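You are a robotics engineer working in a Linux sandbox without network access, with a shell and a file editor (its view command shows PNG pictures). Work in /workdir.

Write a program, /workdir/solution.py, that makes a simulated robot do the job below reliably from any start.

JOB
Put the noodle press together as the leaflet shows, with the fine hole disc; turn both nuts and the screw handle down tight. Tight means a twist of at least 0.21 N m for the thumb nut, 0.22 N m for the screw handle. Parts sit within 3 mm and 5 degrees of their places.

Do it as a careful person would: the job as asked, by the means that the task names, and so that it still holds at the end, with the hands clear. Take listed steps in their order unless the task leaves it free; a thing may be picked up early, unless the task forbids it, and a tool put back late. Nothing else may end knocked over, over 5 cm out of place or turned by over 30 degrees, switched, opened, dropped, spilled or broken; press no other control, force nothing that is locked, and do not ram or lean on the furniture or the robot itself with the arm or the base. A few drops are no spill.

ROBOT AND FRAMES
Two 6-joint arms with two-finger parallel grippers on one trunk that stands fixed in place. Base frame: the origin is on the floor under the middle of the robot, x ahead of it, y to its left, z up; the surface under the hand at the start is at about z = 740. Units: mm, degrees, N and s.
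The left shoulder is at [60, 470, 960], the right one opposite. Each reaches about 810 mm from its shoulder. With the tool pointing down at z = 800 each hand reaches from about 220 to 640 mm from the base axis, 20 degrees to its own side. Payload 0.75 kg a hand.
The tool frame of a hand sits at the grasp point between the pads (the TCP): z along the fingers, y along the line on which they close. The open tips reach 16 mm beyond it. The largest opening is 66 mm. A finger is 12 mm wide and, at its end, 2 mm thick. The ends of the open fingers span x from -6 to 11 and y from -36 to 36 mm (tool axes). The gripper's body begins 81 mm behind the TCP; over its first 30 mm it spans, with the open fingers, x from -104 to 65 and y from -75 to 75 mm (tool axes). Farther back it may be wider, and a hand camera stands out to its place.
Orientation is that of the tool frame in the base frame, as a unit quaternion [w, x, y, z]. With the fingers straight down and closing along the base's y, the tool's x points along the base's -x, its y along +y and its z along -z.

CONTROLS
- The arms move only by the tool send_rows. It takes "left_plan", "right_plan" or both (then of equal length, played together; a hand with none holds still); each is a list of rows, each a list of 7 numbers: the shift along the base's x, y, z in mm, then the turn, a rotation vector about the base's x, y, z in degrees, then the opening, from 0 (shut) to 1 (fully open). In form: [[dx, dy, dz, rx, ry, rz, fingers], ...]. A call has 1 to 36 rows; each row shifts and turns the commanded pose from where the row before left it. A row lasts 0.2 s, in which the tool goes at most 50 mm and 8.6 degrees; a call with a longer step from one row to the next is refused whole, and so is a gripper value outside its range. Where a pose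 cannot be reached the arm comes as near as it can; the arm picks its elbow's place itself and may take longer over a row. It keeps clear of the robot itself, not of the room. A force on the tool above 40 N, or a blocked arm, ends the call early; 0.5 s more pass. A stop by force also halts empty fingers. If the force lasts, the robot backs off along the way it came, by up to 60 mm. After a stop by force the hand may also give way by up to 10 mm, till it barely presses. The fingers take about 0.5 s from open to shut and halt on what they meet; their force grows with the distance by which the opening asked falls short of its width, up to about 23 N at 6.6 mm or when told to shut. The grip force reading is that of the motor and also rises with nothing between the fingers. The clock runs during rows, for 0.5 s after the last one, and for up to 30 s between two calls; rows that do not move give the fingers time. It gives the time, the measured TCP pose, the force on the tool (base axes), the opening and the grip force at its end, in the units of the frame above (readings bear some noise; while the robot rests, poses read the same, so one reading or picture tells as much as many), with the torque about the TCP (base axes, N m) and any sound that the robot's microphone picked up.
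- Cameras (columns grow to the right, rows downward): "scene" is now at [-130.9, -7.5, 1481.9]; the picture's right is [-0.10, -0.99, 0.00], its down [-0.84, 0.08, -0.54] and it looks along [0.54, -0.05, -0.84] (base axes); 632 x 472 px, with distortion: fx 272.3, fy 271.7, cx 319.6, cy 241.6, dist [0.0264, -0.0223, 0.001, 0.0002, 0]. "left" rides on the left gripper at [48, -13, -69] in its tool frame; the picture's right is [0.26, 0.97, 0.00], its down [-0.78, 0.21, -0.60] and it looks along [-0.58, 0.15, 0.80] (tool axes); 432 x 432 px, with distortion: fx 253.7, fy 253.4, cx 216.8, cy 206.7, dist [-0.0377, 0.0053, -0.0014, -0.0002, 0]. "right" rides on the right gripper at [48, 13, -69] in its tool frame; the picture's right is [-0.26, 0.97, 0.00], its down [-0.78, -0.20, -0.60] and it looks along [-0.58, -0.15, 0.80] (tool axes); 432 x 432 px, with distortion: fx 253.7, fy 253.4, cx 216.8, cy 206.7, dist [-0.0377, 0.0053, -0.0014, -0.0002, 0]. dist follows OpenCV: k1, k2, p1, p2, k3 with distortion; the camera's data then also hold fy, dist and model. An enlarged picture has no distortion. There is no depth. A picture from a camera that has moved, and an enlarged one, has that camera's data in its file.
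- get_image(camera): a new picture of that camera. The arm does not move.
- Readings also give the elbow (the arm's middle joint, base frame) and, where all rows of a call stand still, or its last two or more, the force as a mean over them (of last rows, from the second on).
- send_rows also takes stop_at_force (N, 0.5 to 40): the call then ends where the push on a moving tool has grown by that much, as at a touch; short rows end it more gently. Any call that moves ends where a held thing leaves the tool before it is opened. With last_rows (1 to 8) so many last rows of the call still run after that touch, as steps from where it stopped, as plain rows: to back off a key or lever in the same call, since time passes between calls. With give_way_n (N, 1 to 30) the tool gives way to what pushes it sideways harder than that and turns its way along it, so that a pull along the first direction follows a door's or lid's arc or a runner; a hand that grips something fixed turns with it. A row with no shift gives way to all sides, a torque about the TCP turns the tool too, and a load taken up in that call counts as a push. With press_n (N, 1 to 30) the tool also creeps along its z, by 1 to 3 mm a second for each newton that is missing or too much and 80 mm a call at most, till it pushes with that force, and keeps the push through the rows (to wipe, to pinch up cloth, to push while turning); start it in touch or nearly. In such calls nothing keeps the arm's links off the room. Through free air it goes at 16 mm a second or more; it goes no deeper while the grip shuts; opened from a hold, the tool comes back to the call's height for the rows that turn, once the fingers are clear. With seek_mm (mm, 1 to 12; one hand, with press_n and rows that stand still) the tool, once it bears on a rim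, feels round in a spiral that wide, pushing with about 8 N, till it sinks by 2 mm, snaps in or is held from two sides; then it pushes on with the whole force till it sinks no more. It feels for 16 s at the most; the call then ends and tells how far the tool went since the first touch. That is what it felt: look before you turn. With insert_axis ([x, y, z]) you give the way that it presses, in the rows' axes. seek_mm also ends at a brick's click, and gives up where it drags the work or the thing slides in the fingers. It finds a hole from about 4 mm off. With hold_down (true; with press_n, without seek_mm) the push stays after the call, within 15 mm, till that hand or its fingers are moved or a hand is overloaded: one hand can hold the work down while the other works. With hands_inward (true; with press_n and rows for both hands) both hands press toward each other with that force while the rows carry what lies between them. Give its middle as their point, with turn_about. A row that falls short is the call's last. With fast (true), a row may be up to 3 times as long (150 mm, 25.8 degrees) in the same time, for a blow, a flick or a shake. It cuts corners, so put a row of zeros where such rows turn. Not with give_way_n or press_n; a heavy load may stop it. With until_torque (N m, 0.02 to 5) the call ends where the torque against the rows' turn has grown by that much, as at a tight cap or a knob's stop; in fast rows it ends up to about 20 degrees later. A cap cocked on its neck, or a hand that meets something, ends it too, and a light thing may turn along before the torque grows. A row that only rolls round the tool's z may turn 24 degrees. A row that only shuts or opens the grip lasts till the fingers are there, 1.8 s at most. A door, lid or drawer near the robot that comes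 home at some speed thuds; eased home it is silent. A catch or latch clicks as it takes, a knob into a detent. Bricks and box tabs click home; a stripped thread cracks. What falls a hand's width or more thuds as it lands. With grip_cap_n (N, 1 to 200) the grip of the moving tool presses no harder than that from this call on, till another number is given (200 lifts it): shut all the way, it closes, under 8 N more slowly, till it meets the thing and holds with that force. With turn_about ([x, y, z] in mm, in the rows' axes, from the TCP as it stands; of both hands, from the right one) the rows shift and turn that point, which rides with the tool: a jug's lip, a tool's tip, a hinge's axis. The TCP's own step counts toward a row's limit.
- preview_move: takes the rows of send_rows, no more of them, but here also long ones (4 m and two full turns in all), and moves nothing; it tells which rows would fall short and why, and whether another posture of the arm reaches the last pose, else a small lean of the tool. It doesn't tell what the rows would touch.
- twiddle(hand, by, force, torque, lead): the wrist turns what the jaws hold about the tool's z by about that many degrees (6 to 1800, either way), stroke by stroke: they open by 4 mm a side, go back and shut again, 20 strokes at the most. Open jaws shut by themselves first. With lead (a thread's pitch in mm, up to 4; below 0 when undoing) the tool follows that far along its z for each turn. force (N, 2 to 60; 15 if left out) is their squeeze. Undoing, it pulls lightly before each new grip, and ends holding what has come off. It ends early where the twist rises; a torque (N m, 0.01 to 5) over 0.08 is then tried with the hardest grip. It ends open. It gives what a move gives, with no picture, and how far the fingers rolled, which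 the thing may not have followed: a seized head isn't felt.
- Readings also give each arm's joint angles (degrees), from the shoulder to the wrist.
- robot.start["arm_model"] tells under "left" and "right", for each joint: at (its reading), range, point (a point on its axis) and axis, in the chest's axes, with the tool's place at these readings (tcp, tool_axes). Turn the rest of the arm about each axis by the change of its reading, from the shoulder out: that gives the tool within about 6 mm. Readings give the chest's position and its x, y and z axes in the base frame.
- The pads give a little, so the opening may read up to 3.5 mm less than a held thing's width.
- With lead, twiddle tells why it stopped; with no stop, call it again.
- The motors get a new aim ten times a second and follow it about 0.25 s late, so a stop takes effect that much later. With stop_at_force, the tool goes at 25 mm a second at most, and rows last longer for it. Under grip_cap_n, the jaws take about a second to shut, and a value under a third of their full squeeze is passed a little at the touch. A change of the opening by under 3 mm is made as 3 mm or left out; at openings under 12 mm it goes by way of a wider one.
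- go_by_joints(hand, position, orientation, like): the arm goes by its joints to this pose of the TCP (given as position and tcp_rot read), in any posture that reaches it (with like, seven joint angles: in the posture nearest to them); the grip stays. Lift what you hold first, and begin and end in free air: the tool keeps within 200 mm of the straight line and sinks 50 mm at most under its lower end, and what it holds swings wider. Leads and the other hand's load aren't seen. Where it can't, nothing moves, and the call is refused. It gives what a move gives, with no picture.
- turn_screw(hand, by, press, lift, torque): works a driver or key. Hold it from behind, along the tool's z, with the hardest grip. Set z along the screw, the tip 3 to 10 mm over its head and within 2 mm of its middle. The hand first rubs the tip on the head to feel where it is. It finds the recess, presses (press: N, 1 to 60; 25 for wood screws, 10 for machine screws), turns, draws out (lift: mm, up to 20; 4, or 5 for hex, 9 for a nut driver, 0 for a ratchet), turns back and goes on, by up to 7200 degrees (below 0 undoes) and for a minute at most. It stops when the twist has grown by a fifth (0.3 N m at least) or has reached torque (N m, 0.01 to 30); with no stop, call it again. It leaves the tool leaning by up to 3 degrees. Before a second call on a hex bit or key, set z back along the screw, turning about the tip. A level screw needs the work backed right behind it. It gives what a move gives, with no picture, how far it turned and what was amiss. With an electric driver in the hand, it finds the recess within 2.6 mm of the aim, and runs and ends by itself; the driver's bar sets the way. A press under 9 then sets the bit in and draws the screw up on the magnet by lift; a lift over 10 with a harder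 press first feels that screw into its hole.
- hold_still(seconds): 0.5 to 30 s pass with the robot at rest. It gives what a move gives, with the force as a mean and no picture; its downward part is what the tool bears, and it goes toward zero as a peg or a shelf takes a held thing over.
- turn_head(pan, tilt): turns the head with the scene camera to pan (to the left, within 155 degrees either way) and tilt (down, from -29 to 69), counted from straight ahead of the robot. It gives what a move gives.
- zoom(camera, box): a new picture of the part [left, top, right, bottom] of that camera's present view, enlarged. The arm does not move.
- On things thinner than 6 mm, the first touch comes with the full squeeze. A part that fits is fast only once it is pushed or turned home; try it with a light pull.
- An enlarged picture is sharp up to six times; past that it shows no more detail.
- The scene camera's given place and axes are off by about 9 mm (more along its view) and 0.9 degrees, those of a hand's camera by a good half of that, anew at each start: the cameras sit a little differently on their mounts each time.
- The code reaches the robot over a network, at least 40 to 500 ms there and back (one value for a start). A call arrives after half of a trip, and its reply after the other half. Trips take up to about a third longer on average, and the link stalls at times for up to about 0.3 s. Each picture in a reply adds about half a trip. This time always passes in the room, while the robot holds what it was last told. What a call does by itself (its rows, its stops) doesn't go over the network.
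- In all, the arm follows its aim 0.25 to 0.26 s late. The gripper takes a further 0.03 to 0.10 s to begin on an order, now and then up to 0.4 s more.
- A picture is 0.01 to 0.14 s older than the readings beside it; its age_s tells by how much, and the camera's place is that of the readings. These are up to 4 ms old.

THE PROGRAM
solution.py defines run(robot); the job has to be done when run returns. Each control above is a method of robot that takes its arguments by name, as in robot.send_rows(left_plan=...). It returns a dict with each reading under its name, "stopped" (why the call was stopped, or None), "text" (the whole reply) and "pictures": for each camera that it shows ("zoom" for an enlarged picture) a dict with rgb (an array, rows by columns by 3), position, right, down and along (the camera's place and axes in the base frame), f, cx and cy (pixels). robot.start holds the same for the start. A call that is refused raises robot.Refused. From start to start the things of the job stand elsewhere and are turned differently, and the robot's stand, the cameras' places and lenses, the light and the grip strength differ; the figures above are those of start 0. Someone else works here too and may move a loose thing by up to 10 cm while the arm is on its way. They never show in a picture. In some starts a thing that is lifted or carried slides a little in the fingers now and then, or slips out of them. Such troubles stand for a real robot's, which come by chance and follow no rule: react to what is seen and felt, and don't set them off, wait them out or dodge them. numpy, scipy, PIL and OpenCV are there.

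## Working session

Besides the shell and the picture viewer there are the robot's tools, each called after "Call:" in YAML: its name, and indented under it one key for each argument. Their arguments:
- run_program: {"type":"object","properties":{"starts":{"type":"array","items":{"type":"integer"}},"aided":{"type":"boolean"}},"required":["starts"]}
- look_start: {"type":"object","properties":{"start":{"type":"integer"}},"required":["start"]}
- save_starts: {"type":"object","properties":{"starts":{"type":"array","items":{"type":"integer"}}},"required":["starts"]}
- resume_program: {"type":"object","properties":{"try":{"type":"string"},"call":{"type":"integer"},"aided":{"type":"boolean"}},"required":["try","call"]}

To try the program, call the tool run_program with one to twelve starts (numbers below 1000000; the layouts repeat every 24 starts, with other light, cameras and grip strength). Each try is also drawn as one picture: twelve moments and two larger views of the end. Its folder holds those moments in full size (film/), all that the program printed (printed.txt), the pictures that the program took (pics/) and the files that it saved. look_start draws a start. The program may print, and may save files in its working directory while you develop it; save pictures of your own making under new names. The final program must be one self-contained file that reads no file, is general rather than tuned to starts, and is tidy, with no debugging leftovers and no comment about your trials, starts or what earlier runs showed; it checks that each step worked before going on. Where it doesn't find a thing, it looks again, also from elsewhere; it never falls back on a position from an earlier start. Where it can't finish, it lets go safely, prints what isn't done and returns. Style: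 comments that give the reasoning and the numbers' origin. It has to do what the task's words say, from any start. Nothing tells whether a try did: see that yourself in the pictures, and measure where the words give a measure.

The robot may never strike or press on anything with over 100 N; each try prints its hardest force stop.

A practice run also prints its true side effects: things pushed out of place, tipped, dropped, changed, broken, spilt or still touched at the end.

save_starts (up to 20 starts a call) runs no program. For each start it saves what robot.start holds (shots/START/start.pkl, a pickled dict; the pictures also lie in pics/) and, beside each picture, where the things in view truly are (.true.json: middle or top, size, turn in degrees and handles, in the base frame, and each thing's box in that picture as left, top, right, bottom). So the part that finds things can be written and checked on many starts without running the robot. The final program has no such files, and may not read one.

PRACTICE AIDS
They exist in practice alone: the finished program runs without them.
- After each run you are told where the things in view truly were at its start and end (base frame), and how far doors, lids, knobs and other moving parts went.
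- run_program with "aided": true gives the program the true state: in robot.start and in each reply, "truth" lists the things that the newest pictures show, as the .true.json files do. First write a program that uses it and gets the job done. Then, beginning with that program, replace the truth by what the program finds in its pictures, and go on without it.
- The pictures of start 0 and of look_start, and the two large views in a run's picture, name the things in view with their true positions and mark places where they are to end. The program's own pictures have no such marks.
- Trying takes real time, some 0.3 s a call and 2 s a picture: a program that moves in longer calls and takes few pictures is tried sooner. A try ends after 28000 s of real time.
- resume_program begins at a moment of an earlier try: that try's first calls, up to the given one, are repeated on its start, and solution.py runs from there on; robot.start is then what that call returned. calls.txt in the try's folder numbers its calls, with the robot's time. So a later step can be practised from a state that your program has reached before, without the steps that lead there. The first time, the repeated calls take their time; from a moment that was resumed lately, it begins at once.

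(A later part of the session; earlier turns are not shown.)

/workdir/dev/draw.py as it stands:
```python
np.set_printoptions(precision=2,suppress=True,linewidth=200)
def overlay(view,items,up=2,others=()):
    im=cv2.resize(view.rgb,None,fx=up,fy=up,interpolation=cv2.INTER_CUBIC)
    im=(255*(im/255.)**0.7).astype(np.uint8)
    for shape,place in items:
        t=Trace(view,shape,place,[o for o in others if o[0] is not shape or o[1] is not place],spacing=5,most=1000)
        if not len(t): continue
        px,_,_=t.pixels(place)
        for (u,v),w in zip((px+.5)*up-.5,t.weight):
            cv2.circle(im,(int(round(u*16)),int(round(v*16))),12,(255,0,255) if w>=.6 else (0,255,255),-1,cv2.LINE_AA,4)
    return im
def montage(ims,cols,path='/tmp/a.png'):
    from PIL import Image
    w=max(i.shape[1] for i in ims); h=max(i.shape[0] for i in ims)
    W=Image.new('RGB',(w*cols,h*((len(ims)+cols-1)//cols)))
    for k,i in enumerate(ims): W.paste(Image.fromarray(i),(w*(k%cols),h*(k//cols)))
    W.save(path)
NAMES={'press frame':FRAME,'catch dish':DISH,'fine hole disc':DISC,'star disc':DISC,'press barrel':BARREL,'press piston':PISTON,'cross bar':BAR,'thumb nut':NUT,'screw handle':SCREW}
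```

```bash
cd /workdir; cat src/87_handle.py src/88_thread.py
```

```text
# ---------------------------------------------------------------- taking and putting

def approach(rig, arm, thing, hold, within=1.0):
    """Brings the open fingers round a thing, looking again as they come nearer."""
    def over(height):
        tool = thing.place @ hold
        return shifted(tool, height * way_out(tool))

    rig.travel(arm, arm.reach(over(60)))
    rig.confirm(arm.camera, thing)
    arm.glide(over(30), 12)
    rig.confirm(arm.camera, thing)
    for _ in range(3):
        arm.settle(over(16), -10 * way_out(arm.place))
        rig.confirm(arm.camera, thing)
        if norm(gap(arm.place, over(16))[:2]) < within:
            break
    arm.glide(over(0), 5)


def holds(arm, width):
    """The pads give, so the opening reads up to 3.5 mm less than the width that they hold."""
    return max(width - 4.5, 0.4) < arm.reading("opening") < width + 2


def close_on(arm, thing, grip):
    arm.grip(0)
    if not holds(arm, grip.width):
        raise Trouble(f"the fingers missed the {thing.name}")
    # Closing draws the thing to the middle between the fingers.
    thing.put(arm, thing.place, [1, 1.5, 1, 2, 2, 1], arm.place)
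    arm.load, arm.held = thing, grip


def look_at_load(rig, arm):
    """Finds how the thing lies in the fingers. It may have slid along the pads, or swung between them."""
    thing = arm.load
    if not holds(arm, arm.held.width):
        rig.forget(thing)
        raise Trouble(f"the {thing.name} is no longer in the fingers")
    for doubt in (1, 4):
        thing.loosen([doubt, 0.2, doubt, doubt / 2, 2 * doubt, doubt / 2], arm.place)
        if rig.look(arm.camera, thing):
            return
    view, pads = arm.camera.shoot(), apply(arm.place, (2, 0, 9))
    doubt, blockers = np.diag(np.square([4, 4, 4, 5, 5, 5])), rig.blockers(view, thing)
    starts = [turned_about(thing.place, pads, angle * arm.place[:3, 1]) for angle in range(-90, 91, 10)]
    best = max((locate(view, thing.shape, start, doubt, blockers) for start in starts), key=lambda fit: fit.merit)
    if best.merit < 0.45:
        raise Trouble(f"the {thing.name} is not as it should be in the fingers")
    thing.put(arm, best.place, [3, 1, 3, 2, 4, 2], arm.place)
    rig.observe(view, thing, start=best.place)


def pick(rig, move):
    thing, arm, grip = move.thing, move.arm, move.grip
    if arm.load is thing:
        return
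    rig.park(rig.other(arm))
    arm.grip(grip.opening)
    approach(rig, arm, thing, grip.hold)
    if thing.kind is DISC and hole_count(arm.camera.shoot(thing.outline), thing) < 20:  # the fine one has 37
        raise WrongDisc("that is not the fine hole disc")
    if lowest_tip(arm.place, grip.opening) < TABLE + 1:
        arm.push(shifted(arm.place, -2.5 * UP))
    close_on(arm, thing, grip)
    arm.relax()
    arm.glide(shifted(arm.place, 25 * UP), 6)
    look_at_load(rig, arm)


def let_go(arm, parent, place, sigma):
    """Opens the fingers; the thing is then taken to lie at that place."""
    arm.relax()
    arm.load.put(parent, place, sigma)
    arm.load = None
    arm.grip(released(arm.held))


def misfit(thing, seat):
    """How far a thing is from its seat: sideways, in height, and in tilt."""
    off = inv(seat.place) @ thing.place
    return norm(off[:2, 3]), off[2, 3], tilt_of(off)


def seated(thing, seat):
    aside, height, tilt = misfit(thing, seat)
    return aside < 3 and abs(height) < 3 and tilt < 4


def inspect(rig, arm, thing, afar=False):
    """Finds how a thing that was let go sits on the frame: from where the hand is, or else from farther off."""
    frame = thing.root
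    if not afar:
        rig.confirm(arm.camera, frame)
        if rig.look(arm.camera, thing):
            return
    for rolls in ((-60, -30, 0, 30, 60), (-150, -120, -90, 90, 120, 150)):
        q = rig.vantage(arm, thing.middle, 230, rolls)
        if q is not None:
            rig.travel(arm, q)
            frame.loosen(flat(1.5, 1))
            rig.confirm(arm.camera, frame)
            thing.loosen(flat(2) if afar else [2, 2, 3, 4, 4, 1])
            if thing in rig.look(arm.camera, frame, thing, points=thing.outline):
                return
    rig.forget(thing)
    raise Trouble(f"the {thing.name} is not where it was put")


def lay_down(rig, move):
    """Puts the held thing on the table."""
    thing, arm, seat = move.thing, move.arm, move.seat
    rig.travel(arm, arm.reach(seat.way(inv(thing.local))[0]))
    look_at_load(rig, arm)
    _, hover, down = seat.way(inv(thing.local))
    arm.glide(hover, 8)
    for depth in (4, 9):
        if arm.push(shifted(down, -depth * UP))[2] < -2.5:
            break
    if misfit(thing, seat)[1] > 8:
        raise Trouble(f"something lies where the {thing.name} was to go")
    let_go(arm, None, shifted(seat.place, gap(seat.place, thing.place)[:3] * (1, 1, 0)), flat(3, 3))
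    arm.glide(shifted(arm.place, 30 * way_out(arm.place)), 8)
    rig.confirm(arm.camera, thing)


def bring(rig, arm, seat):
    """Carries the held thing to just over the rim of its seat."""
    def way():
        return seat.way(inv(arm.load.local))

    rig.travel(arm, arm.reach(way()[0]))
    look_at_load(rig, arm)
    for k in range(1, len(way()) - 1):
        rig.confirm(arm.camera, seat.parent.root)
        arm.glide(way()[k], 10)
    rig.confirm(arm.camera, seat.parent.root)


def line_up(rig, arm, seat, within):
    """Brings the held thing to rest over the rim, true to a picture that shows it together with its seat."""
    def hover():
        return seat.way(inv(thing.local))[-2]

    thing = arm.load
    # What counts is the part of it that meets the rim: for the bar, that is its two ends.
    rim = [(-STUD, 0, 0), (STUD, 0, 0)] if thing.kind is BAR else [(0, 0, 0)]
    for _ in range(5):
        arm.settle(hover(), within=min(within, 0.7))
        thing.loosen([0.3, 0.1, 0.3, 0.2, 0.5, 0.2], arm.place)
        points = np.r_[thing.outline, thing.outline - (HOVER + 12) * UP, [seat.place[:3, 3]]]
        if thing not in rig.look(arm.camera, seat.parent, thing, points=points):
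            look_at_load(rig, arm)
        off = apply(thing.place, rim) - apply(hover() @ thing.local, rim)
        if np.linalg.norm(off[:, :2], axis=1).max() < within:
            break


def lower(rig, arm, seat, within):
    """Lowers the held thing into its seat. Where it is caught on the rim, it is lifted and lined up again."""
    def height():
        return (arm.place - seat.way(inv(arm.load.local))[-1])[2, 3]

    for _ in range(4):
        line_up(rig, arm, seat, within)
        start, depth = arm.place, height()
        # The joints are soft, about 0.6 N a millimetre, so a few millimetres beyond a touch press but lightly.
        for down in [down for down in (HOVER + 7, HOVER + 12) if down < depth] + [depth + (0 if seat.drop else 2)]:
            short = arm.push(shifted(start, -down * UP))
            if short[2] < -9:
                break
        if height() < 4.5:
            return
        arm.push(start)
    raise Trouble(f"the {arm.load.name} does not go in")


def insert(rig, move, within):
    thing, arm, seat = move.thing, move.arm, move.seat
    bring(rig, arm, seat)
    lower(rig, arm, seat, within)
    # A nut or the screw stays on the start of its thread; anything else drops into its seat.
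    let_go(arm, seat.parent, thing.place if seat.plumb else seat.place, [1.5, 1.5, 2, 3, 3, 0.5])
    if not seat.plumb:
        arm.glide(shifted(arm.place, 25 * way_out(arm.place)), 6)
        inspect(rig, arm, thing)


def slide_in(rig, move, within):
    """Sets the dish under the bridge. Nothing guides it there, and it shifts as it falls flat, so it is measured
    from farther off and taken again till it lies within half of what is allowed."""
    def way_back(tool):
        clear = shifted(tool, 14 * unit(way_out(tool) - tool[:3, 2]))
        return clear, shifted(clear, 50 * unit((tool - seat.place)[:3, 3] * (1, 1, 0)) + 10 * UP)

    dish, arm, seat = move.thing, move.arm, move.seat
    aim = seat
    try:
        bring(rig, arm, seat)
        for left in (3, 2, 1, 0):
            lower(rig, arm, aim, within)
            let_go(arm, seat.parent, seat.place, flat(3, 0.5))
            hold = inv(seat.place) @ arm.place
            for tool in way_back(arm.place):
                arm.glide(tool, 6)
            inspect(rig, arm, dish, afar=True)
            if misfit(dish, seat)[0] < 1.5 + 0.3 * (3 - left) or not left:
                return
            aim = aim._replace(local=shifted(aim.local, (seat.local - dish.local)[:3, 3] * (0.8, 0.8, 0)))
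            rig.travel(arm, arm.reach(way_back(seat.place @ hold)[1]))
            rig.confirm(arm.camera, seat.parent)
            arm.glide(way_back(seat.place @ hold)[0], 6)
            arm.settle(way_back(seat.place @ hold)[0])
            arm.glide(seat.place @ hold, 4)
            close_on(arm, dish, move.grip)
            look_at_load(rig, arm)
    except Trouble:
        if norm(gap(arm.place, seat.place)[:3]) < 110:  # it is under the bridge, and has to leave sideways
            for tool in seat.way(move.grip.hold)[2:0:-1]:
                arm.glide(tool)
        raise


def drag(rig, frame, haul):
    """Pinches a post and pulls the frame along its path, leg by leg."""
    def post(place):
        return apply(place, (haul.post, 0, PINCH))

    def before(distance):
        return shifted(haul.hold, post(frame.place) - post(haul.path[0]) + distance * way_off(haul.hold))

    arm = haul.arm
    rig.park(rig.other(arm))
    arm.grip(36)
    rig.travel(arm, arm.reach(before(55)))
    rig.confirm(arm.camera, frame)
    arm.settle(before(25), -10 * way_off(haul.hold))
    rig.confirm(arm.camera, frame)
    arm.glide(before(0), 5)
    try:
        arm.grip(0)
        if not holds(arm, 14):
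            raise Trouble("the fingers missed the post")
        start, lag = shifted(arm.place, -post(frame.place)), np.zeros(3)
        for place in [*haul.path[2:-1:2], *haul.path[-1:] * 4]:
            was = arm.place
            # The soft arm trails its command by up to 3 cm under this load; each leg allows for the last one's lag.
            lag = arm.push(shifted(start, post(place) + lag), 5) * (1, 1, 0)
            frame.local = towed(frame.place, haul.post, gap(was, arm.place)[:3] * (1, 1, 0))
            frame.loosen([3, 3, 1, 1, 1, 3])
            rig.confirm(arm.camera, frame)
            if not holds(arm, 14) or tilt_of(frame.place) > 6 or norm(lag) > 45:
                raise Trouble("the frame does not follow")
            if workable(arm, frame.place, 10):
                break
    finally:
        arm.relax()
        arm.grip(36)
        arm.glide(shifted(arm.place, 45 * way_off(haul.hold)), 8)
        frame.put(None, FRAME.lying(*frame.place[:2, 3], yaw_of(frame.place)), flat(4, 3))
    rig.confirm(arm.camera, frame)
# ---------------------------------------------------------------- screwing home

# grip is how the fingers take it from above, lift how far they rise to go back round it, and tight the twist asked for.
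Thread = collections.namedtuple("Thread", "pitch grip lift tight")
THREADS = {NUT: Thread(1.25, GRIPS[NUT][0]._replace(opening=42), 0, 0.21),
           SCREW: Thread(4.0, Grip(aimed(HANDLE, 6, x=0), 18, 38, 0, True), 24, 0.22)}
ROLL = 158.0  # how far the wrist is turned either way


def fold(rig, arm, frame):
    """Swings the held screw in line with the fingers."""
    screw = arm.load
    for _ in range(3):
        if in_line(screw.local):
            return
        strain, way = folding(arm, frame, screw.local, rig.obstacles(arm))
        if np.isinf(strain):
            break
        rig.travel(arm, arm.reach(way[0]))
        look_at_load(rig, arm)
        rig.confirm(arm.camera, frame)
        way = folding(arm, frame, screw.local, rig.obstacles(arm))[1]
        arm.glide(way[1], 8)
        try:
            arm.follow([arm.reach(tool, arm.goal) for tool in way[2:-2]], learn=0)
        finally:
            arm.glide(way[-2], 5)
        handle = apply(screw.place, HANDLE)
        screw.put(arm, turned_about(screw.place, handle, swing(screw.place[:3, 2], UP)), [1.5, 0.5, 1, 1, 4, 1],
                  pose(handle, arm.place[:3, :3]))
        arm.glide(way[-1], 10)
        look_at_load(rig, arm)
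    if not in_line(screw.local):
        raise Trouble("the screw does not swing upright in the fingers")


def over_thread(arm, thing):
    """The tool's pose for a stroke: upright over the thing, with the wrist wound back as far as it can be."""
    tool = thing.place @ THREADS[thing.kind].grip.hold
    tool = turned_about(tool, tool[:3, 3], swing(tool[:3, 2], -UP))
    q = arm.link.inverse(tool)
    if q is None:
        raise Trouble(f"the {arm.hand} hand does not reach the {thing.name}")
    # The handle can be taken again after each half turn, a nut at any turn.
    room = q[5] - arm.errors[5] + ROLL
    return tool @ spun(-room + (room % 180 if thing.kind is SCREW else 0))


def take_again(rig, arm, thing, seat):
    """Winds the open hand back and shuts it on the thing."""
    thread = THREADS[thing.kind]
    if norm(gap(arm.place, over_thread(arm, thing))[:2]) > 12:
        rig.travel(arm, arm.reach(shifted(over_thread(arm, thing), 45 * UP)))
        rig.confirm(arm.camera, seat.parent)
    else:
        if thread.lift:
            arm.glide(shifted(arm.place, thread.lift * UP), 10)
        arm.roll(arm.reach(over_thread(arm, thing))[5], fast=True)
    thing.loosen([0.4, 0.4, 1, 0.5, 0.5, 5])
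    if thing not in rig.look(arm.camera, seat.parent, thing, points=np.r_[thing.outline, [seat.place[:3, 3]]]):
        rig.forget(thing)
        raise Trouble(f"the {thing.name} is not to be seen on its thread")
    # The joints sag and creep, so the hand is set right for each stroke.
    tool = over_thread(arm, thing)
    if gap(tool, arm.place)[2] > 12:
        arm.settle(shifted(tool, 22 * UP), within=1.0)
        arm.glide(tool, 6)
    if norm(gap(arm.place, tool) * (1, 1, 0.4, 0.5, 0.5, 0.1)) > (3 if thread.lift else 1.5):
        arm.settle(tool, within=1.0)
    arm.rest()
    arm.grip(0)
    if not holds(arm, thread.grip.width):
        raise Trouble(f"the fingers missed the {thing.name}")


def tighten(arm, idle):
    """Turns on by small steps, and gives the greatest twist beyond the idle one. At about 0.35 N m the pads slip
    and begin to creep off sideways, so it ends at 0.31, or as soon as the twist falls."""
    most = 0.0
    for _ in range(10):
        arm.follow([arm.goal + (0, 0, 0, 0, 0, 2)] * 3, learn=0)
        most = max(most, arm.twist - idle)
        if most > 0.31 or arm.twist - idle < most - 0.1:
            break
    arm.relax()
    return most


def screw_home(rig, arm, thing, seat):
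    """Turns a thing that stands on its thread down, stroke by stroke, till it is tight."""
    thread, idle, twists = THREADS[thing.kind], [0.06], []
    rig.park(rig.other(arm))
    arm.grip(thread.grip.opening)
    # Either thread takes about 7 strokes. The twist is read to some 0.03 N m, hence the margin.
    for _ in range(18):
        take_again(rig, arm, thing, seat)
        # A stop takes a quarter of a second, so the last turns are made slowly.
        start = arm.q[5]
        near = misfit(thing, seat)[1] < thread.pitch * (ROLL - start) / 360 + 1.8
        if arm.roll(ROLL, learn=0, fast=not near, until_torque=0.1 if near else 0.2):
            twists.append(tighten(arm, np.median(idle)))
        else:
            idle.append(arm.twist)
        turn = arm.q[5] - start
        thing.local = shifted(thing.local @ spun(-turn), -thread.pitch * turn / 360 * UP)
        arm.grip(thread.grip.opening)
        if max(twists, default=0) > thread.tight + 0.07 or len(twists) == 4:
            break
    arm.glide(shifted(arm.place, 30 * UP), 8)
    thing.loosen([0.3, 0.3, 1, 0.5, 0.5, 10])
    inspect(rig, arm, thing)
    if not seated(thing, seat):
        raise Trouble(f"the {thing.name} does not go down its thread")
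    if max(twists, default=0) < thread.tight + 0.03:
        raise Trouble(f"the {thing.name} is not tight")
```

```bash
cd /workdir; cat dev/harness.py dev/show.py dev/tools.py dev/plantest.py tools/build.sh; ls runs | tail -14; ls runs/033_start0 | head -30; du -sh runs; df -h . | tail -1; free -m; nproc
```

```text
# ======== DEV HARNESS ========
import pickle,time,os,traceback
exec(open('/workdir/dev/draw.py').read())
class Spy:
    def __init__(s,robot): s._r=robot; s.start=robot.start; s.n=0; s.truth={}; s.t=0; s._note(robot.start)
    def _note(s,r):
        s.t=r.get('time',s.t)
        if r.get('truth'): s.now=r['truth']
    def __getattr__(s,name):
        f=getattr(s._r,name)
        if name=='Refused': return f
        def g(**kw):
            s.n+=1; r=f(**kw); s._note(r)
            if r.get('stopped'): print('  !! stop at call',s.n,name,r['stopped'])
            if 'sound' in r.get('text','').lower() or 'heard' in r.get('text','').lower(): print('  !! sound at',s.n,[l for l in r['text'].split('\n') if 'sound' in l.lower() or 'heard' in l.lower()])
            if name not in('send_rows','zoom','hold_still'): print('  >>',name,kw,[l for l in r['text'].split('\n') if not l.startswith(('left_','right_','chest','head','time'))])
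            return r
        return g
SPY=None; LOGV=[]
_locate=locate
def locate(*a):
    f=_locate(*a); LOGV.append(f); del LOGV[:-3]; return f
_observe=Rig.observe
def observe(self,view,node,*a,**k):
    before=node.place; cam=view.camera; rel0=inv(cam.place)@node.place
    ok=_observe(self,view,node,*a,**k); f=LOGV[-1]
    name=getattr(node,'name','fingers'); d=gap(before,f.place)
    tr=''
    if "now" in SPY.__dict__ and node not in self.arms:
        T=[t for t in SPY.now if NAMES.get(t['name']) is node.kind]
        if T:
            t=min(T,key=lambda t:norm(node.middle-t['centre'])); tr=' err %s tilt %.1f/%s'%(np.round(node.middle-t['centre'],1),tilt_of(node.place),t.get('tilt'))
    print('    [%d] %s sees %-7s %s sc %.2f n %d sur %.1f d %s%s'%(SPY.n,cam.name,name,'ok' if ok else 'NO',f.score,f.count,f.surprise,np.round(d,1),tr))
    os.makedirs('ov',exist_ok=True)
    shape=jaws(node.opening) if node in self.arms else node.shape
    if cam.arm or view.width<700:
        items=[(t.shape,t.place) for t in self.things]+[(jaws(a.opening),a.place) for a in self.arms]
        pickle.dump(dict(jpg=cv2.imencode('.png',view.rgb)[1] if not os.path.exists('ov/%04d.pkl'%SPY.n) or 1 else None,f=view.f,cx=view.cx,cy=view.cy,place=view.place,
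            things=[(t.kind.name,t.place) for t in self.things],jaws=[(a.opening,a.place) for a in self.arms],name=name,fit=f.place,ok=ok),open('ov/%04d.pkl'%SPY.n,'wb'))
    elif not os.path.exists('ov/%04d.jpg'%SPY.n): cv2.imwrite('ov/%04d.jpg'%SPY.n,view.rgb[...,::-1])
    return ok
Rig.observe=observe
_settle=Arm.settle
def settle(self,tool,*a,**k):
    n=SPY.n; _settle(self,tool,*a,**k); print('    settle %s in %d: %s'%(self.hand,SPY.n-n,gap(self.place,tool)))
Arm.settle=settle
def _globals():
    return {k:v for k,v in globals().items() if isinstance(v,(Kind,type)) and getattr(v,'__module__',None)==Kind.__module__}
def checkpoint(job,label=''):
    G=_globals(); ids={id(v):k for k,v in G.items()}; ids.update({id(v.shape):k+'.shape' for k,v in G.items() if isinstance(v,Kind)})
    class P(pickle.Pickler):
        def persistent_id(s,o): return 'robot' if o is job.rig.robot else ids.get(id(o))
    job.rig.last={k:v for k,v in job.rig.last.items() if k!='pictures'}
    with open('ck_%d.pkl'%SPY.n,'wb') as f: P(f).dump(job)
    print('== checkpoint',SPY.n,label,'t=%.0f cpu=%.0f'%(SPY.t,time.process_time()))
def restore(path):
    class U(pickle.Unpickler):
        def persistent_load(s,k): return SPY if k=='robot' else eval(k)
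    job=U(open(path,'rb')).load(); SPY.n=int(path.split('_')[-1][:-4])
    for a in job.rig.arms: a.camera.__dict__.setdefault('count',1); a.__dict__.setdefault('held',None)
    r0=[a.read for a in job.rig.arms]
    job.rig.call('hold_still',seconds=0.5)
    print('restored; arms off by',[gap(r,a.read) for r,a in zip(r0,job.rig.arms)])
    return job
def spy(robot):
    global SPY
    SPY=Spy(robot); return SPY

_enlarge=Camera.enlarge
def enlarge(self,*a):
    r0=self.arm.read if self.arm else None; p=_enlarge(self,*a)
    if self.arm and norm(gap(r0,self.arm.read)[:3])>.3: print('    crept',gap(r0,self.arm.read))
    return p
Camera.enlarge=enlarge
def truth(*names):
    for t in SPY.__dict__.get('now',[]):
        if any(n in t['name'].split() for n in names) and t['centre'][2]>758 or t['centre'][2]<700: print('    TRUTH',*[v for k,v in t.items() if k not in('box','size')])
def guarded(job,f):
    try: f()
    except Exception:
        checkpoint(job,'CRASH'); raise
np.set_printoptions(precision=1,suppress=True,linewidth=200)
# usage: show.py run call [call...]  -> /tmp/a.png with overlays
exec(open('/workdir/dev/tools.py').read())
K={k.name:k for k in list(globals().values()) if isinstance(k,Kind)}
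class C: place=np.eye(4); arm=None
ims=[]; up=float(os.environ.get('UP',1)); d=glob.glob('/workdir/runs/'+sys.argv[1]+'*')[0]
for n in sys.argv[2:]:
    e=pickle.load(open(d+'/ov/%04d.pkl'%int(n),'rb')); C.place=e['place']
    v=View(dict(rgb=cv2.imdecode(e['jpg'],1),f=e['f'],cx=e['cx'],cy=e['cy']),C)
    it=[(K[k].shape,p) for k,p in e['things']]+[(jaws(o),p) for o,p in e['jaws']]
    im=overlay(v,[] if os.environ.get('RAW') else it,up,it); cv2.putText(im,'%s %s %s'%(n,e['name'],e['ok']),(3,14),0,.5,(255,0,0),1); ims.append(im)
montage(ims,min(len(ims),int(os.environ.get('COLS',3))))
import pickle,glob,sys,os,time
for _f in sorted(glob.glob('/workdir/src/*.py')):
    exec(compile(open(_f).read(),_f,'exec'))
exec(open('/workdir/dev/draw.py').read())
# offline: run the planning logic on layouts, teleporting things
exec(open('/workdir/dev/tools.py').read()); exec(open('/workdir/dev/top.py').read())
exec(open('/workdir/dev/offl.py').read().split("def pano")[0].split('\n',2)[2])
LAY=pickle.load(open('/workdir/dev/lay.pkl','rb')); FK=Fake(24)
def setup(l):
    job=Job(FK); rig=job.rig
    for a in rig.arms: a.q=a.goal=PARK; a.correct(0)
    N=dict(leaflet=job.leaflet,frame=job.frame,block=job.block,dish=job.dish,barrel=job.barrel,piston=job.piston,bar=job.bar,screw=job.screw,disc=job.discs[0],star=job.discs[1],nut0=job.nuts[0],nut1=job.nuts[1])
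    for k,t in N.items(): t.put(None,l[k],flat(1)); rig.things.append(t)
    for d in job.discs:
        s=Thing(rig.belief,STAND); s.put(None,STAND.lying(*d.place[:2,3]),flat(1)); rig.things.append(s)
    return job
def randlay(seed):
    r=np.random.default_rng(seed); l0=LAY[r.integers(12)]; l={k:l0[k] for k in('leaflet','block','disc','star')}
    c=l0['leaflet'][1,3]; cy=l0['star'][1,3]-190; near=l0['star'][0,3]-25
    def fit(k,kind,xs,ys,room):
        for _ in range(2000):
            p=kind.lying(r.uniform(*xs),cy+r.uniform(*ys),r.uniform(0,360)); b=moved_balls(p,kind.balls)
            m=apply(p,kind.shape.middle)
            if b[:,0].min()>near-(15 if k!='screw' else 50) and abs(m[1])<545 and min(norm(m[:2]-(60,y)) for y in(470,-470))<720 and (inv(l['leaflet'])@[*m,1])[2]>40 and Obstacles([(KINDS[n],q) for n,q in l.items()]).room(b,False)>room: l[k]=p; return
        raise Exception(k)
    fit('frame',FRAME,(365,520),(-50,70),15); fit('dish',DISH,(420,620),(280,440),15); fit('bar',BAR,(390,630),(-420,-190),10); fit('screw',SCREW,(280,590),(-350,-40),10)
    fit('barrel',BARREL,(295,660),(-100,300),12); fit('piston',PISTON,(295,630),(-430,-50),12); fit('nut0',NUT,(305,650),(-350,50),10); fit('nut1',NUT,(305,650),(-350,50),10)
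    return l
if __name__=='__main__':
  for n in map(int,sys.argv[1:]):
    job=setup(LAY[n] if n<12 else randlay(n)); rig=job.rig; F=job.frame; t0=time.time(); out=[]; bad=[]
    rig.near=job.discs[1].place[0,3]-70; builder=[]
    steps=[(job.dish,Seat(F,pose((0,0,12)),0,50,sideways=92)),(job.discs[0],Seat(F,pose((0,0,74)),16,60,drop=18)),(job.barrel,Seat(F,pose((0,0,77)),13,50)),(job.piston,Seat(job.barrel,pose(),60,25)),
      (job.bar,Seat(F,pose((0,0,190)),30,20)),(job.nuts[0],Seat(F,pose((-75,0,204)),16,12,plumb=True)),(job.nuts[1],Seat(F,pose((75,0,204)),16,12,plumb=True)),(job.screw,Seat(F,pose((0,0,155)),57,10,plumb=True))]
    def do(m):
        out.append('%s%s %s%.0f'%(m.thing.name,'' if m.seat.parent else '>%d,%d'%tuple(m.seat.place[:2,3]),m.arm.hand[0],m.cost)); m.thing.put(m.seat.parent,m.seat.place,flat(1))
    def movable(): return [t for t,s in steps if t.parent is None and t.kind is not DISC]
    def haul():
        h=best_haul(rig,F,movable())
        if not h: bad.append('NO HAUL %d'%len(hauls(rig,F,movable()))); return False
        out.append('HAUL %s %d turn %.0f c%.0f'%(h.arm.hand,len(h.path)*10-10,wrap(yaw_of(h.path[-1])-yaw_of(h.path[0])),h.cost))
        lane=Obstacles([(FRAME,p) for p in h.path])
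        for t in h.in_way:
            m=out_of_way(rig,F,h,t)
            if m: do(m)
            else: bad.append('NO CLEAR '+t.name)
        F.local=h.path[-1]; return True
    for thing,seat in steps:
        for k in range(6):
            able=[a for a in rig.arms if workable(a,F.place)]
            arms=able if seat.plumb else rig.arms
            m=None if thing is job.bar and not able else Planner(rig,thing).route(seat,arms) or make_room(rig,thing,seat,arms,[t for t in movable() if t is not thing])
            if m: do(m)
            elif able or not haul(): break
            if thing.parent: break
        if not thing.parent: bad.append(thing.name+' NONE'); cv2.imwrite('/tmp/f_%d.png'%n,topview(rig.layout(),'%d %s'%(n,bad),[[(rig.near,-650),(rig.near,650)],ring_of(60,0,5)[:,:2]+thing.middle[:2]])[...,::-1]); thing.put(seat.parent,seat.place,flat(1))
        if any('HAUL' in b for b in bad): break
    if bad or not os.environ.get('Q'): print(n,'%.0fs'%(time.time()-t0),bad,'; '.join(out),flush=True)
#!/usr/bin/env python3
import glob,sys,os
os.chdir('/workdir')
s='\n\n\n'.join(open(f).read().strip('\n') for f in sorted(glob.glob('src/*.py'))+sys.argv[1:])+'\n'
exec(compile(s,'s','exec'),{'__name__':'s'}); open('solution.py','w').write(s); print(s.count('\n'),'lines')
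031_start0
032_start0
033_start0
033_start1
033_start10
033_start11
033_start2
033_start3
033_start4
033_start5
033_start6
033_start7
033_start8
033_start9
calls.txt
ck_146.pkl
ck_162.pkl
ck_222.pkl
ck_234.pkl
ck_50.pkl
film
film.png
ov
pics
printed.txt
solution.py
3.7G	runs
/dev/vda        252G  5.1G   77G   7% /
               total        used        free      shared  buff/cache   available
Mem:            3984         369        3081          13         765        3615
Swap:              0           0           0
2
```

```bash
cd /workdir; for s in 4 10; do echo == $s; cat runs/033_start$s/printed.txt | tail -5; tail -3 runs/033_start$s/calls.txt; ls runs/033_start$s; done; echo; echo == 9; grep -v "sees\|crept\|settle" runs/033_start9/printed.txt | cut -c1-210 | grep -v stroke | head -120
```

```text
== 4
    [18] scene sees leaflet ok sc 0.33 n 750 sur 5.7 d [ 75.  -10.9  -8.4  -1.9   0.7  -5.9]
    [18] scene sees frame   ok sc 0.20 n 575 sur 0.9 d [55.5 46.2  4.2  0.  -0.3 98.6] err [-11.9  -1.4  -0. ] tilt 0.1/0
    [18] scene sees bar     ok sc 0.28 n 303 sur 14.9 d [-11.1  15.1   9.1   0.   -0.2  -7.2] err [-9.9 -3.   6.1] tilt 0.0/0
    [18] scene sees dish    ok sc 0.06 n 399 sur 2.5 d [-159.4 -160.2   -1.9   -0.1    0.    -0. ] err [-15.   -2.2   0.5] tilt 0.0/0
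16 10.2 s zoom
17 10.4 s zoom
18 10.7 s zoom
calls.txt
film
film.png
ov
pics
printed.txt
solution.py
== 10
    [17] scene sees leaflet ok sc 0.31 n 750 sur 3.5 d [47.9 15.1  7.   1.1  0.1 -6.4]
    [17] scene sees frame   ok sc 0.22 n 605 sur 4.1 d [ 69.2  15.3   7.8  -0.4   0.8 109. ] err [-7.3  3.3 -0. ] tilt 0.1/0
    [17] scene sees bar     ok sc 0.84 n 274 sur 6.5 d [-11.4   5.2  10.8   1.8  -0.4 179.5] err [-10.5   4.1   6.1] tilt 0.0/0
15 8.2 s zoom
16 8.3 s zoom
17 8.5 s zoom
calls.txt
film
film.png
ov
pics
printed.txt
solution.py

== 9
    holes 6
    holes 37
[41 t=71] WOKE near 271.0 missing []
== checkpoint 56 dish t=71 cpu=27
[56 t=71] PICK dish left cost 3.3 from [479.8 293.  740. ] to [514.5  53.7 754. ] seat tilt 21 w 3.5
[69 t=94]   picked 3.6 33.4 in hand [ 1.8 -0.7  0.4  0.3  0.3 -1.2]
[79 t=115]   lined [ 0.7  0.5 -1.   0.1 -0.1 -0.2]
    push short [-0.4  0.9 -1.8] [-5.8, 7.6, 3.4]
[87 t=128]   inspected dish [ 0.3 -0.5 14. ] tilt 0.0
    TRUTH press frame [514.0, 57.0, 850.0] -57.0 0 [740.0, 960.0]
    TRUTH catch dish [515.0, 56.0, 762.0] -142.0 0 [754.0, 771.0]
[87 t=128] ADVANCED dish True
== checkpoint 103 disc t=132 cpu=32
[103 t=132] PICK disc left cost 7.2 from [349.3 285.3 752. ] to [515.3  53.8 815. ] seat tilt 40 w 51
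    holes 36
[118 t=155]   picked 49.2 33.6 in hand [ 1.1  0.2 -1.   0.   0.7 -0.2]
[135 t=185]   lined [-0.4  0.2 -0.6  0.1 -0.2  0.1]
    push short [-0.1  0.7 -1.2] [0.8, -2.6, 2.7]
[141 t=191]   inspected disc [ 0.3  0.2 73.6] tilt 2.5
    TRUTH press frame [514.0, 57.0, 850.0] -57.0 0 [740.0, 960.0]
    TRUTH fine hole disc [514.0, 56.0, 816.0] 125.0 0 [815.0, 818.0]
[141 t=191] ADVANCED disc True
== checkpoint 158 barrel t=201 cpu=36
[158 t=201] PICK barrel left cost 5.1 from [605.7 237.5 740. ] to [515.1  54.3 818. ] seat tilt 20 w 50
[170 t=221]   picked 50.2 33.3 in hand [-1.   0.1 -0.4 -0.3 -0.1 -0.2]
[187 t=248]   lined [ 0.6  0.1  1.6 -0.1  0.   0. ]
    push short [ 0.4  0.5 -3.1] [-4.8, 4.7, 3.3]
    push short [-0.7  0.7 -1.2] [2.3, -1.8, -0.2]
    push short [-0.8  0.8 -2.4] [2.2, -3.4, 6.9]
[195 t=257]   inspected barrel [-0.4  0.  79. ] tilt 0.0
    TRUTH press frame [514.0, 57.0, 850.0] -57.0 0 [740.0, 960.0]
    TRUTH press barrel [515.0, 56.0, 848.0] -128.0 0 [818.0, 878.0]
[195 t=257] ADVANCED barrel True
== checkpoint 211 piston t=262 cpu=41
[211 t=262] PICK piston left cost 3.8 from [ 320.3 -105.3  740. ] to [515.   54.5 819. ] seat tilt 20 w 17.8
[227 t=292]   picked 16.8 33.1 in hand [-1.  -0.2 -0.9  0.3 -0.7  0.2]
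[262 t=346]   lined [ 0.5 -0.8 -0.6  0.   0.   0.1]
    push short [ 0.5 -0.1  3. ] [4.3, -3.0, 1.8]
    push short [ 0.5 -0.2  3. ] [2.3, -2.6, 1.3]
    push short [ 0.4  0.8 -0.8] [1.3, -2.6, 3.8]
[270 t=358]   inspected piston [ 0.6 -1.3 -0.8] tilt 0.0
    TRUTH press frame [514.0, 57.0, 850.0] -57.0 0 [740.0, 960.0]
    TRUTH press piston [515.0, 55.0, 855.0] -139.0 0 [818.0, 893.0]
[270 t=358] ADVANCED piston True
== checkpoint 286 bar t=363 cpu=46
[286 t=363] HAUL left -75.0 22 [-30.5 195.    0.   -0.    0.  -20.6] []
    push short [ 7.4 16.5 -0.4] [9.0, -23.8, -9.6]
    push short [12.9 22.4 -1. ] [3.2, -23.5, -9.3]
    push short [12.3 25.5 -1.3] [1.0, -23.9, -7.6]
    push short [ 9.2 24.6 -1.5] [5.9, -24.3, -9.0]
    push short [ 7.5 21.2 -1.8] [4.9, -21.3, -8.3]
    push short [ 6.6 22.3 -1.8] [7.0, -22.7, -10.2]
    push short [ 5.6 22.3 -1.9] [6.4, -23.0, -9.1]
    push short [ 3.7 21.3 -2. ] [7.6, -21.7, -9.3]
    push short [ 1.9 19.1 -2.1] [9.6, -21.4, -10.3]
    push short [ 1.9 19.3 -2.2] [9.8, -21.4, -10.5]
    push short [ 1.8 19.7 -2.4] [10.3, -21.6, -11.2]
[319 t=412]   hauled [ 0.  -1.1  0.1  0.1 -0.   0. ]
    TRUTH press frame [484.0, 250.0, 850.0] -78.0 0 [740.0, 960.0]
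    TRUTH catch dish [486.0, 243.0, 762.0] -164.0 0 [754.0, 771.0]
[319 t=412] ADVANCED bar False
== checkpoint 335 bar t=420 cpu=54
[335 t=420] PICK bar right cost 3.2 from [ 535.3 -238.   739.9] to [351.   0. 740.] ASIDE tilt 0 w 30
[359 t=460]   picked 29.8 33.6 in hand [-0.3 -0.1 -0.2 -0.6 -0.6 -0. ]
    push short [ 0.6 -2.2 -6.9] [4.0, 6.8, 12.3]
[367 t=472] ADVANCED bar False
== checkpoint 383 bar t=477 cpu=59
[383 t=477] PICK bar left cost 1.6 from [350.3   1.  740. ] to [484.2 248.5 930. ] seat tilt 0 w 30
[396 t=499]   picked 29.8 33.2 in hand [ 1.4 -0.  -0.7  0.4  0.1  0.1]
[406 t=514]   lined [-0.1  0.6  0.6  0.1  0.2  0. ]
    push short [0.7 0.5 0.1] [2.2, 0.1, -0.9]
    push short [0.6 0.6 0.4] [1.1, -0.9, -0.2]
    push short [ 0.7  0.6 -1.3] [3.6, -0.7, 7.5]
[414 t=524]   inspected bar [ -0.5  -0.5 189.7] tilt 0.3
    TRUTH press frame [484.0, 250.0, 850.0] -78.0 0 [740.0, 960.0]
    TRUTH cross bar [483.0, 251.0, 941.0] -78.0 0 [930.0, 952.0]
[414 t=524] ADVANCED bar True
== checkpoint 430 first nut t=529 cpu=62
[430 t=529] PICK first nut right cost 3.1 from [ 624.  -308.5  740. ] to [315.7  35.  740. ] ASIDE tilt 10 w 29.7
[446 t=558]   picked 27.8 33.7 in hand [-3.3  0.2 -1.4 -1.4 -0.4  0. ]
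    push short [-1.2 -4.1 -8. ] [-7.4, -12.1, 8.2]
[454 t=571] ADVANCED first nut False
== checkpoint 470 first nut t=576 cpu=67
[470 t=576] PICK first nut left cost 1.4 from [317.6  38.5 740. ] to [467.9 321.6 944. ] seat tilt 0 w 29.7
[475 t=588]   FORGET first nut [317.6  38.2 740. ]
Trying again, as the first nut is not where it was.
== checkpoint 491 first nut t=592 cpu=70
[491 t=592] PICK first nut left cost 1.5 from [317.4  38.4 740. ] to [467.6 321.6 944. ] seat tilt 0 w 29.7
  !! stop at call 502 send_rows stopped in row 6 (left hand): the held thing left the tool; the commanded pose is now the measured one
[502 t=614]   FORGET first nut [318.5  36.1 767.7]
Trying again, as a thing slipped out of the fingers.
== checkpoint 519 first nut t=620 cpu=73
[519 t=620] PICK first nut left cost 1.4 from [314.2  43.8 740. ] to [467.6 321.5 944. ] seat tilt 0 w 29.7
[535 t=648]   picked 27.8 33.0 in hand [-0.8  0.2  1.4  0.3  0.5 -0. ]
[545 t=663]   lined [ 0.2 -0.4  0.8 -0.   0.2  0. ]
    push short [ 0.1  0.5 -0.7] [0.0, 0.5, 2.9]
    push short [-0.   0.1  0.1] [1.4, 0.4, 6.7]
  !! stop at call 604 send_rows stopped in row 34 (left hand): the torque grew by the amount asked; the commanded pose is now the measured one
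[609 t=787]   TWIST 0.31 idle 0.05 28.3
[613 t=790]   inspected first nut [-75.2  -0.  204.5] tilt 0.8
    TRUTH press frame [484.0, 251.0, 850.0] -78.0 0 [740.0, 960.0]
    TRUTH thumb nut [469.0, 324.0, 952.0] -134.0 0 [944.0, 960.0]
[613 t=790] ADVANCED first nut True
== checkpoint 629 second nut t=798 cpu=78
[629 t=798] PICK second nut right cost 3.1 from [ 421.2 -233.5  740. ] to [315.7   0.  740. ] ASIDE tilt 0 w 29.7
[644 t=824]   picked 28.1 33.0 in hand [-3.3 -0.6 -1.3  1.  -1.4  0.1]
    push short [-0.5 -0.1 -6.4] [0.0, -1.6, 10.8]
[652 t=836] ADVANCED second nut False
== checkpoint 668 second nut t=841 cpu=83
[668 t=841] PICK second nut left cost 1.7 from [316.5  -0.5 740. ] to [499.9 175.3 943.8] seat tilt 0 w 29.7
[682 t=864]   picked 27.8 33.4 in hand [ 0.7  0.2  1.  -0.1  0.1 -0.3]
[690 t=875]   lined [ 0.2  0.3 -0.8  0.1  0.3 -0.1]
    push short [-0.4  0.9 -1.5] [12.6, -9.6, 2.8]
    push short [-0.5  0.9 -2.7] [11.8, -8.7, 2.6]
  !! stop at call 748 send_rows stopped in row 36 (left hand): the torque grew by the amount asked; the commanded pose is now the measured one
[752 t=997]   TWIST 0.31 idle 0.06 27.8
[756 t=999]   inspected second nut [ 74.8  -0.1 204.3] tilt 0.4
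    TRUTH press frame [484.0, 251.0, 850.0] -78.0 0 [740.0, 960.0]
    TRUTH thumb nut [500.0, 177.0, 952.0] 94.0 0 [944.0, 960.0]
    TRUTH thumb nut [469.0, 324.0, 952.0] -134.0 0 [944.0, 960.0]
```

```bash
cd /workdir; grep -v "sees\|crept\|settle" runs/033_start9/printed.txt | cut -c1-210 | grep -v stroke | tail -n +121; echo; grep "sees dish" runs/033_start9/printed.txt | cut -c1-150; echo == 8;  grep -v "sees\|crept\|settle\|stroke\|checkpoint" runs/033_start8/printed.txt | cut -c1-160 | grep -A16 "HAUL"
```

```text
[756 t=999] ADVANCED second nut True
== checkpoint 772 screw t=1008 cpu=88
[772 t=1008] PICK screw left cost 3.4 from [ 430.1 -172.8  754. ] to [484.3 248.7 894.9] seat tilt 33 w 62
[790 t=1038]   picked 61.2 32.7 in hand [-0.2 -0.1 -0.5  0.1  1.1 -0. ]
[799 t=1059]   folded 2.8 [ 2.   0.2 10. ]
[810 t=1077]   lined [ 0.3  0.6  0.4 -0.1 -0.   0.1]
    push short [-0.1  0.8 -0.7] [11.6, -6.6, 3.3]
    push short [-0.   0.6 -0.6] [11.4, -5.8, 3.9]
    push short [ 1.   0.5 -1.4] [10.7, -6.4, 1.4]
[819 t=1091]   FORGET screw [483.5 249.2 906.3]
Trying again, as the screw is not to be seen on its thread.
  !! stop at call 820 send_rows stopped in row 5 (left hand): the held thing left the tool; the commanded pose is now the measured one
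[820 t=1094]   FORGET None None
Trying again, as a thing slipped out of the fingers.
== checkpoint 836 screw t=1096 cpu=97
[839 t=1108]   SWEEP screw
Trying again, as the screw is not to be found.
[893 t=1207]   FORGET disc [348.7 187.2 751.9]
== checkpoint 893 screw t=1207 cpu=132
  !! stop at call 1013 send_rows stopped in row 22 (left hand): the torque grew by the amount asked; the commanded pose is now the measured one
[1022 t=1458]   TWIST 0.35 idle 0.10 17.3
[1026 t=1461]   inspected screw [ -1.6  -0.6 152.1] tilt 0.7
    TRUTH press frame [485.0, 251.0, 850.0] -78.0 0 [740.0, 960.0]
    TRUTH screw handle [485.0, 252.0, 945.0] 179.0 0 [895.0, 994.0]
[1026 t=1461] ADVANCED screw True
The press is put together, and the nuts and the screw are tight.
[1028 t=1471] END cpu 136

    [17] scene sees dish    ok sc 0.09 n 317 sur 0.3 d [-177.2  320.7   -0.    -0.     0.    -0. ] err [-8.4  7.5  0.5] tilt 0.0/0
    [38] right sees dish    NO sc 0.28 n 19 sur 0.0 d [-0.2 -0.   0.1  0.   0.   0.1] err [-3.2 -3.7  0.5] tilt 0.0/0
    [56] scene sees dish    ok sc 0.78 n 288 sur 0.3 d [-0.5 -0.2  0.7  0.  -0.  -2.4] err [-3.2 -4.   0.5] tilt 0.0/0
    [59] left sees dish    ok sc 0.91 n 495 sur 3.7 d [ 4.2  1.2  0.9  0.4  0.1 -0.1] err [-0.6 -3.7  0.5] tilt 0.0/0
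    [61] left sees dish    ok sc 0.83 n 460 sur 0.1 d [-0.1 -0.1 -0.1 -0.   0.  -0. ] err [-0.6 -3.7  0.5] tilt 0.0/0
    [64] left sees dish    ok sc 0.82 n 449 sur 0.2 d [ 0.1  0.2 -0.1 -0.   0.1 -0. ] err [-0.6 -3.6  0.5] tilt 0.0/0
    [69] left sees dish    ok sc 0.79 n 407 sur 2.2 d [ 1.9 -1.8 -0.1  0.1 -0.1  1. ] err [-0.4 -3.6 -0.3] tilt 0.3/0
    [72] left sees dish    ok sc 0.86 n 404 sur 1.9 d [-0.   1.2  0.1 -0.4  0.   0.1] err [-1.6 -4.7  0.8] tilt 8.5/9
    [79] left sees dish    ok sc 0.81 n 272 sur 0.2 d [-0.   0.  -0.1 -0.1  0.   0. ] err [-0.1 -3.4 -0.2] tilt 9.0/9
    [87] left sees dish    ok sc 0.88 n 376 sur 1.7 d [-1.  -0.3  0.8 -0.  -0.1  0. ] err [-0.1 -3.4  0.6] tilt 0.2/0
== 8
[516 t=656] HAUL right -75.0 22 [-137.2 -149.4    0.    -0.    -0.   -24.2] ['first nut']
    push short [-4.8 -4.4 -0.5] [21.7, 20.6, -8.6]
    push short [-6.4 -3.7 -1. ] [22.6, 19.3, -9.8]
    push short [-7.8 -2.  -1. ] [21.3, 17.9, -9.3]
    push short [-9.7 -1.1 -1.3] [22.4, 17.9, -9.2]
    push short [-11.3  -1.2  -1.7] [22.0, 16.3, -8.3]
    push short [-10.9  -1.8  -2. ] [20.0, 16.3, -9.8]
    push short [-10.5  -2.3  -2.2] [19.8, 15.9, -10.8]
    push short [-11.3  -3.5  -2.4] [19.6, 16.7, -10.9]
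    push short [-11.   -3.3  -2.6] [19.2, 16.2, -9.6]
    push short [-13.2  -4.4  -2.8] [20.1, 16.8, -8.4]
    push short [-13.4  -4.5  -2.9] [19.7, 16.2, -10.8]
[553 t=703]   hauled [ 1.3 -0.1  0.1  0.2  0.1  0.8]
    TRUTH press frame [335.0, -110.0, 850.0] -135.0 0 [740.0, 960.0]
    TRUTH catch dish [340.0, -105.0, 762.0] 79.0 0 [754.0, 771.0]
[553 t=703] ADVANCED bar False
[569 t=708] PICK bar right cost 1.1 from [ 527.1 -403.2  739.9] to [ 334.6 -110.9  930. ] seat tilt 0 w 30
```

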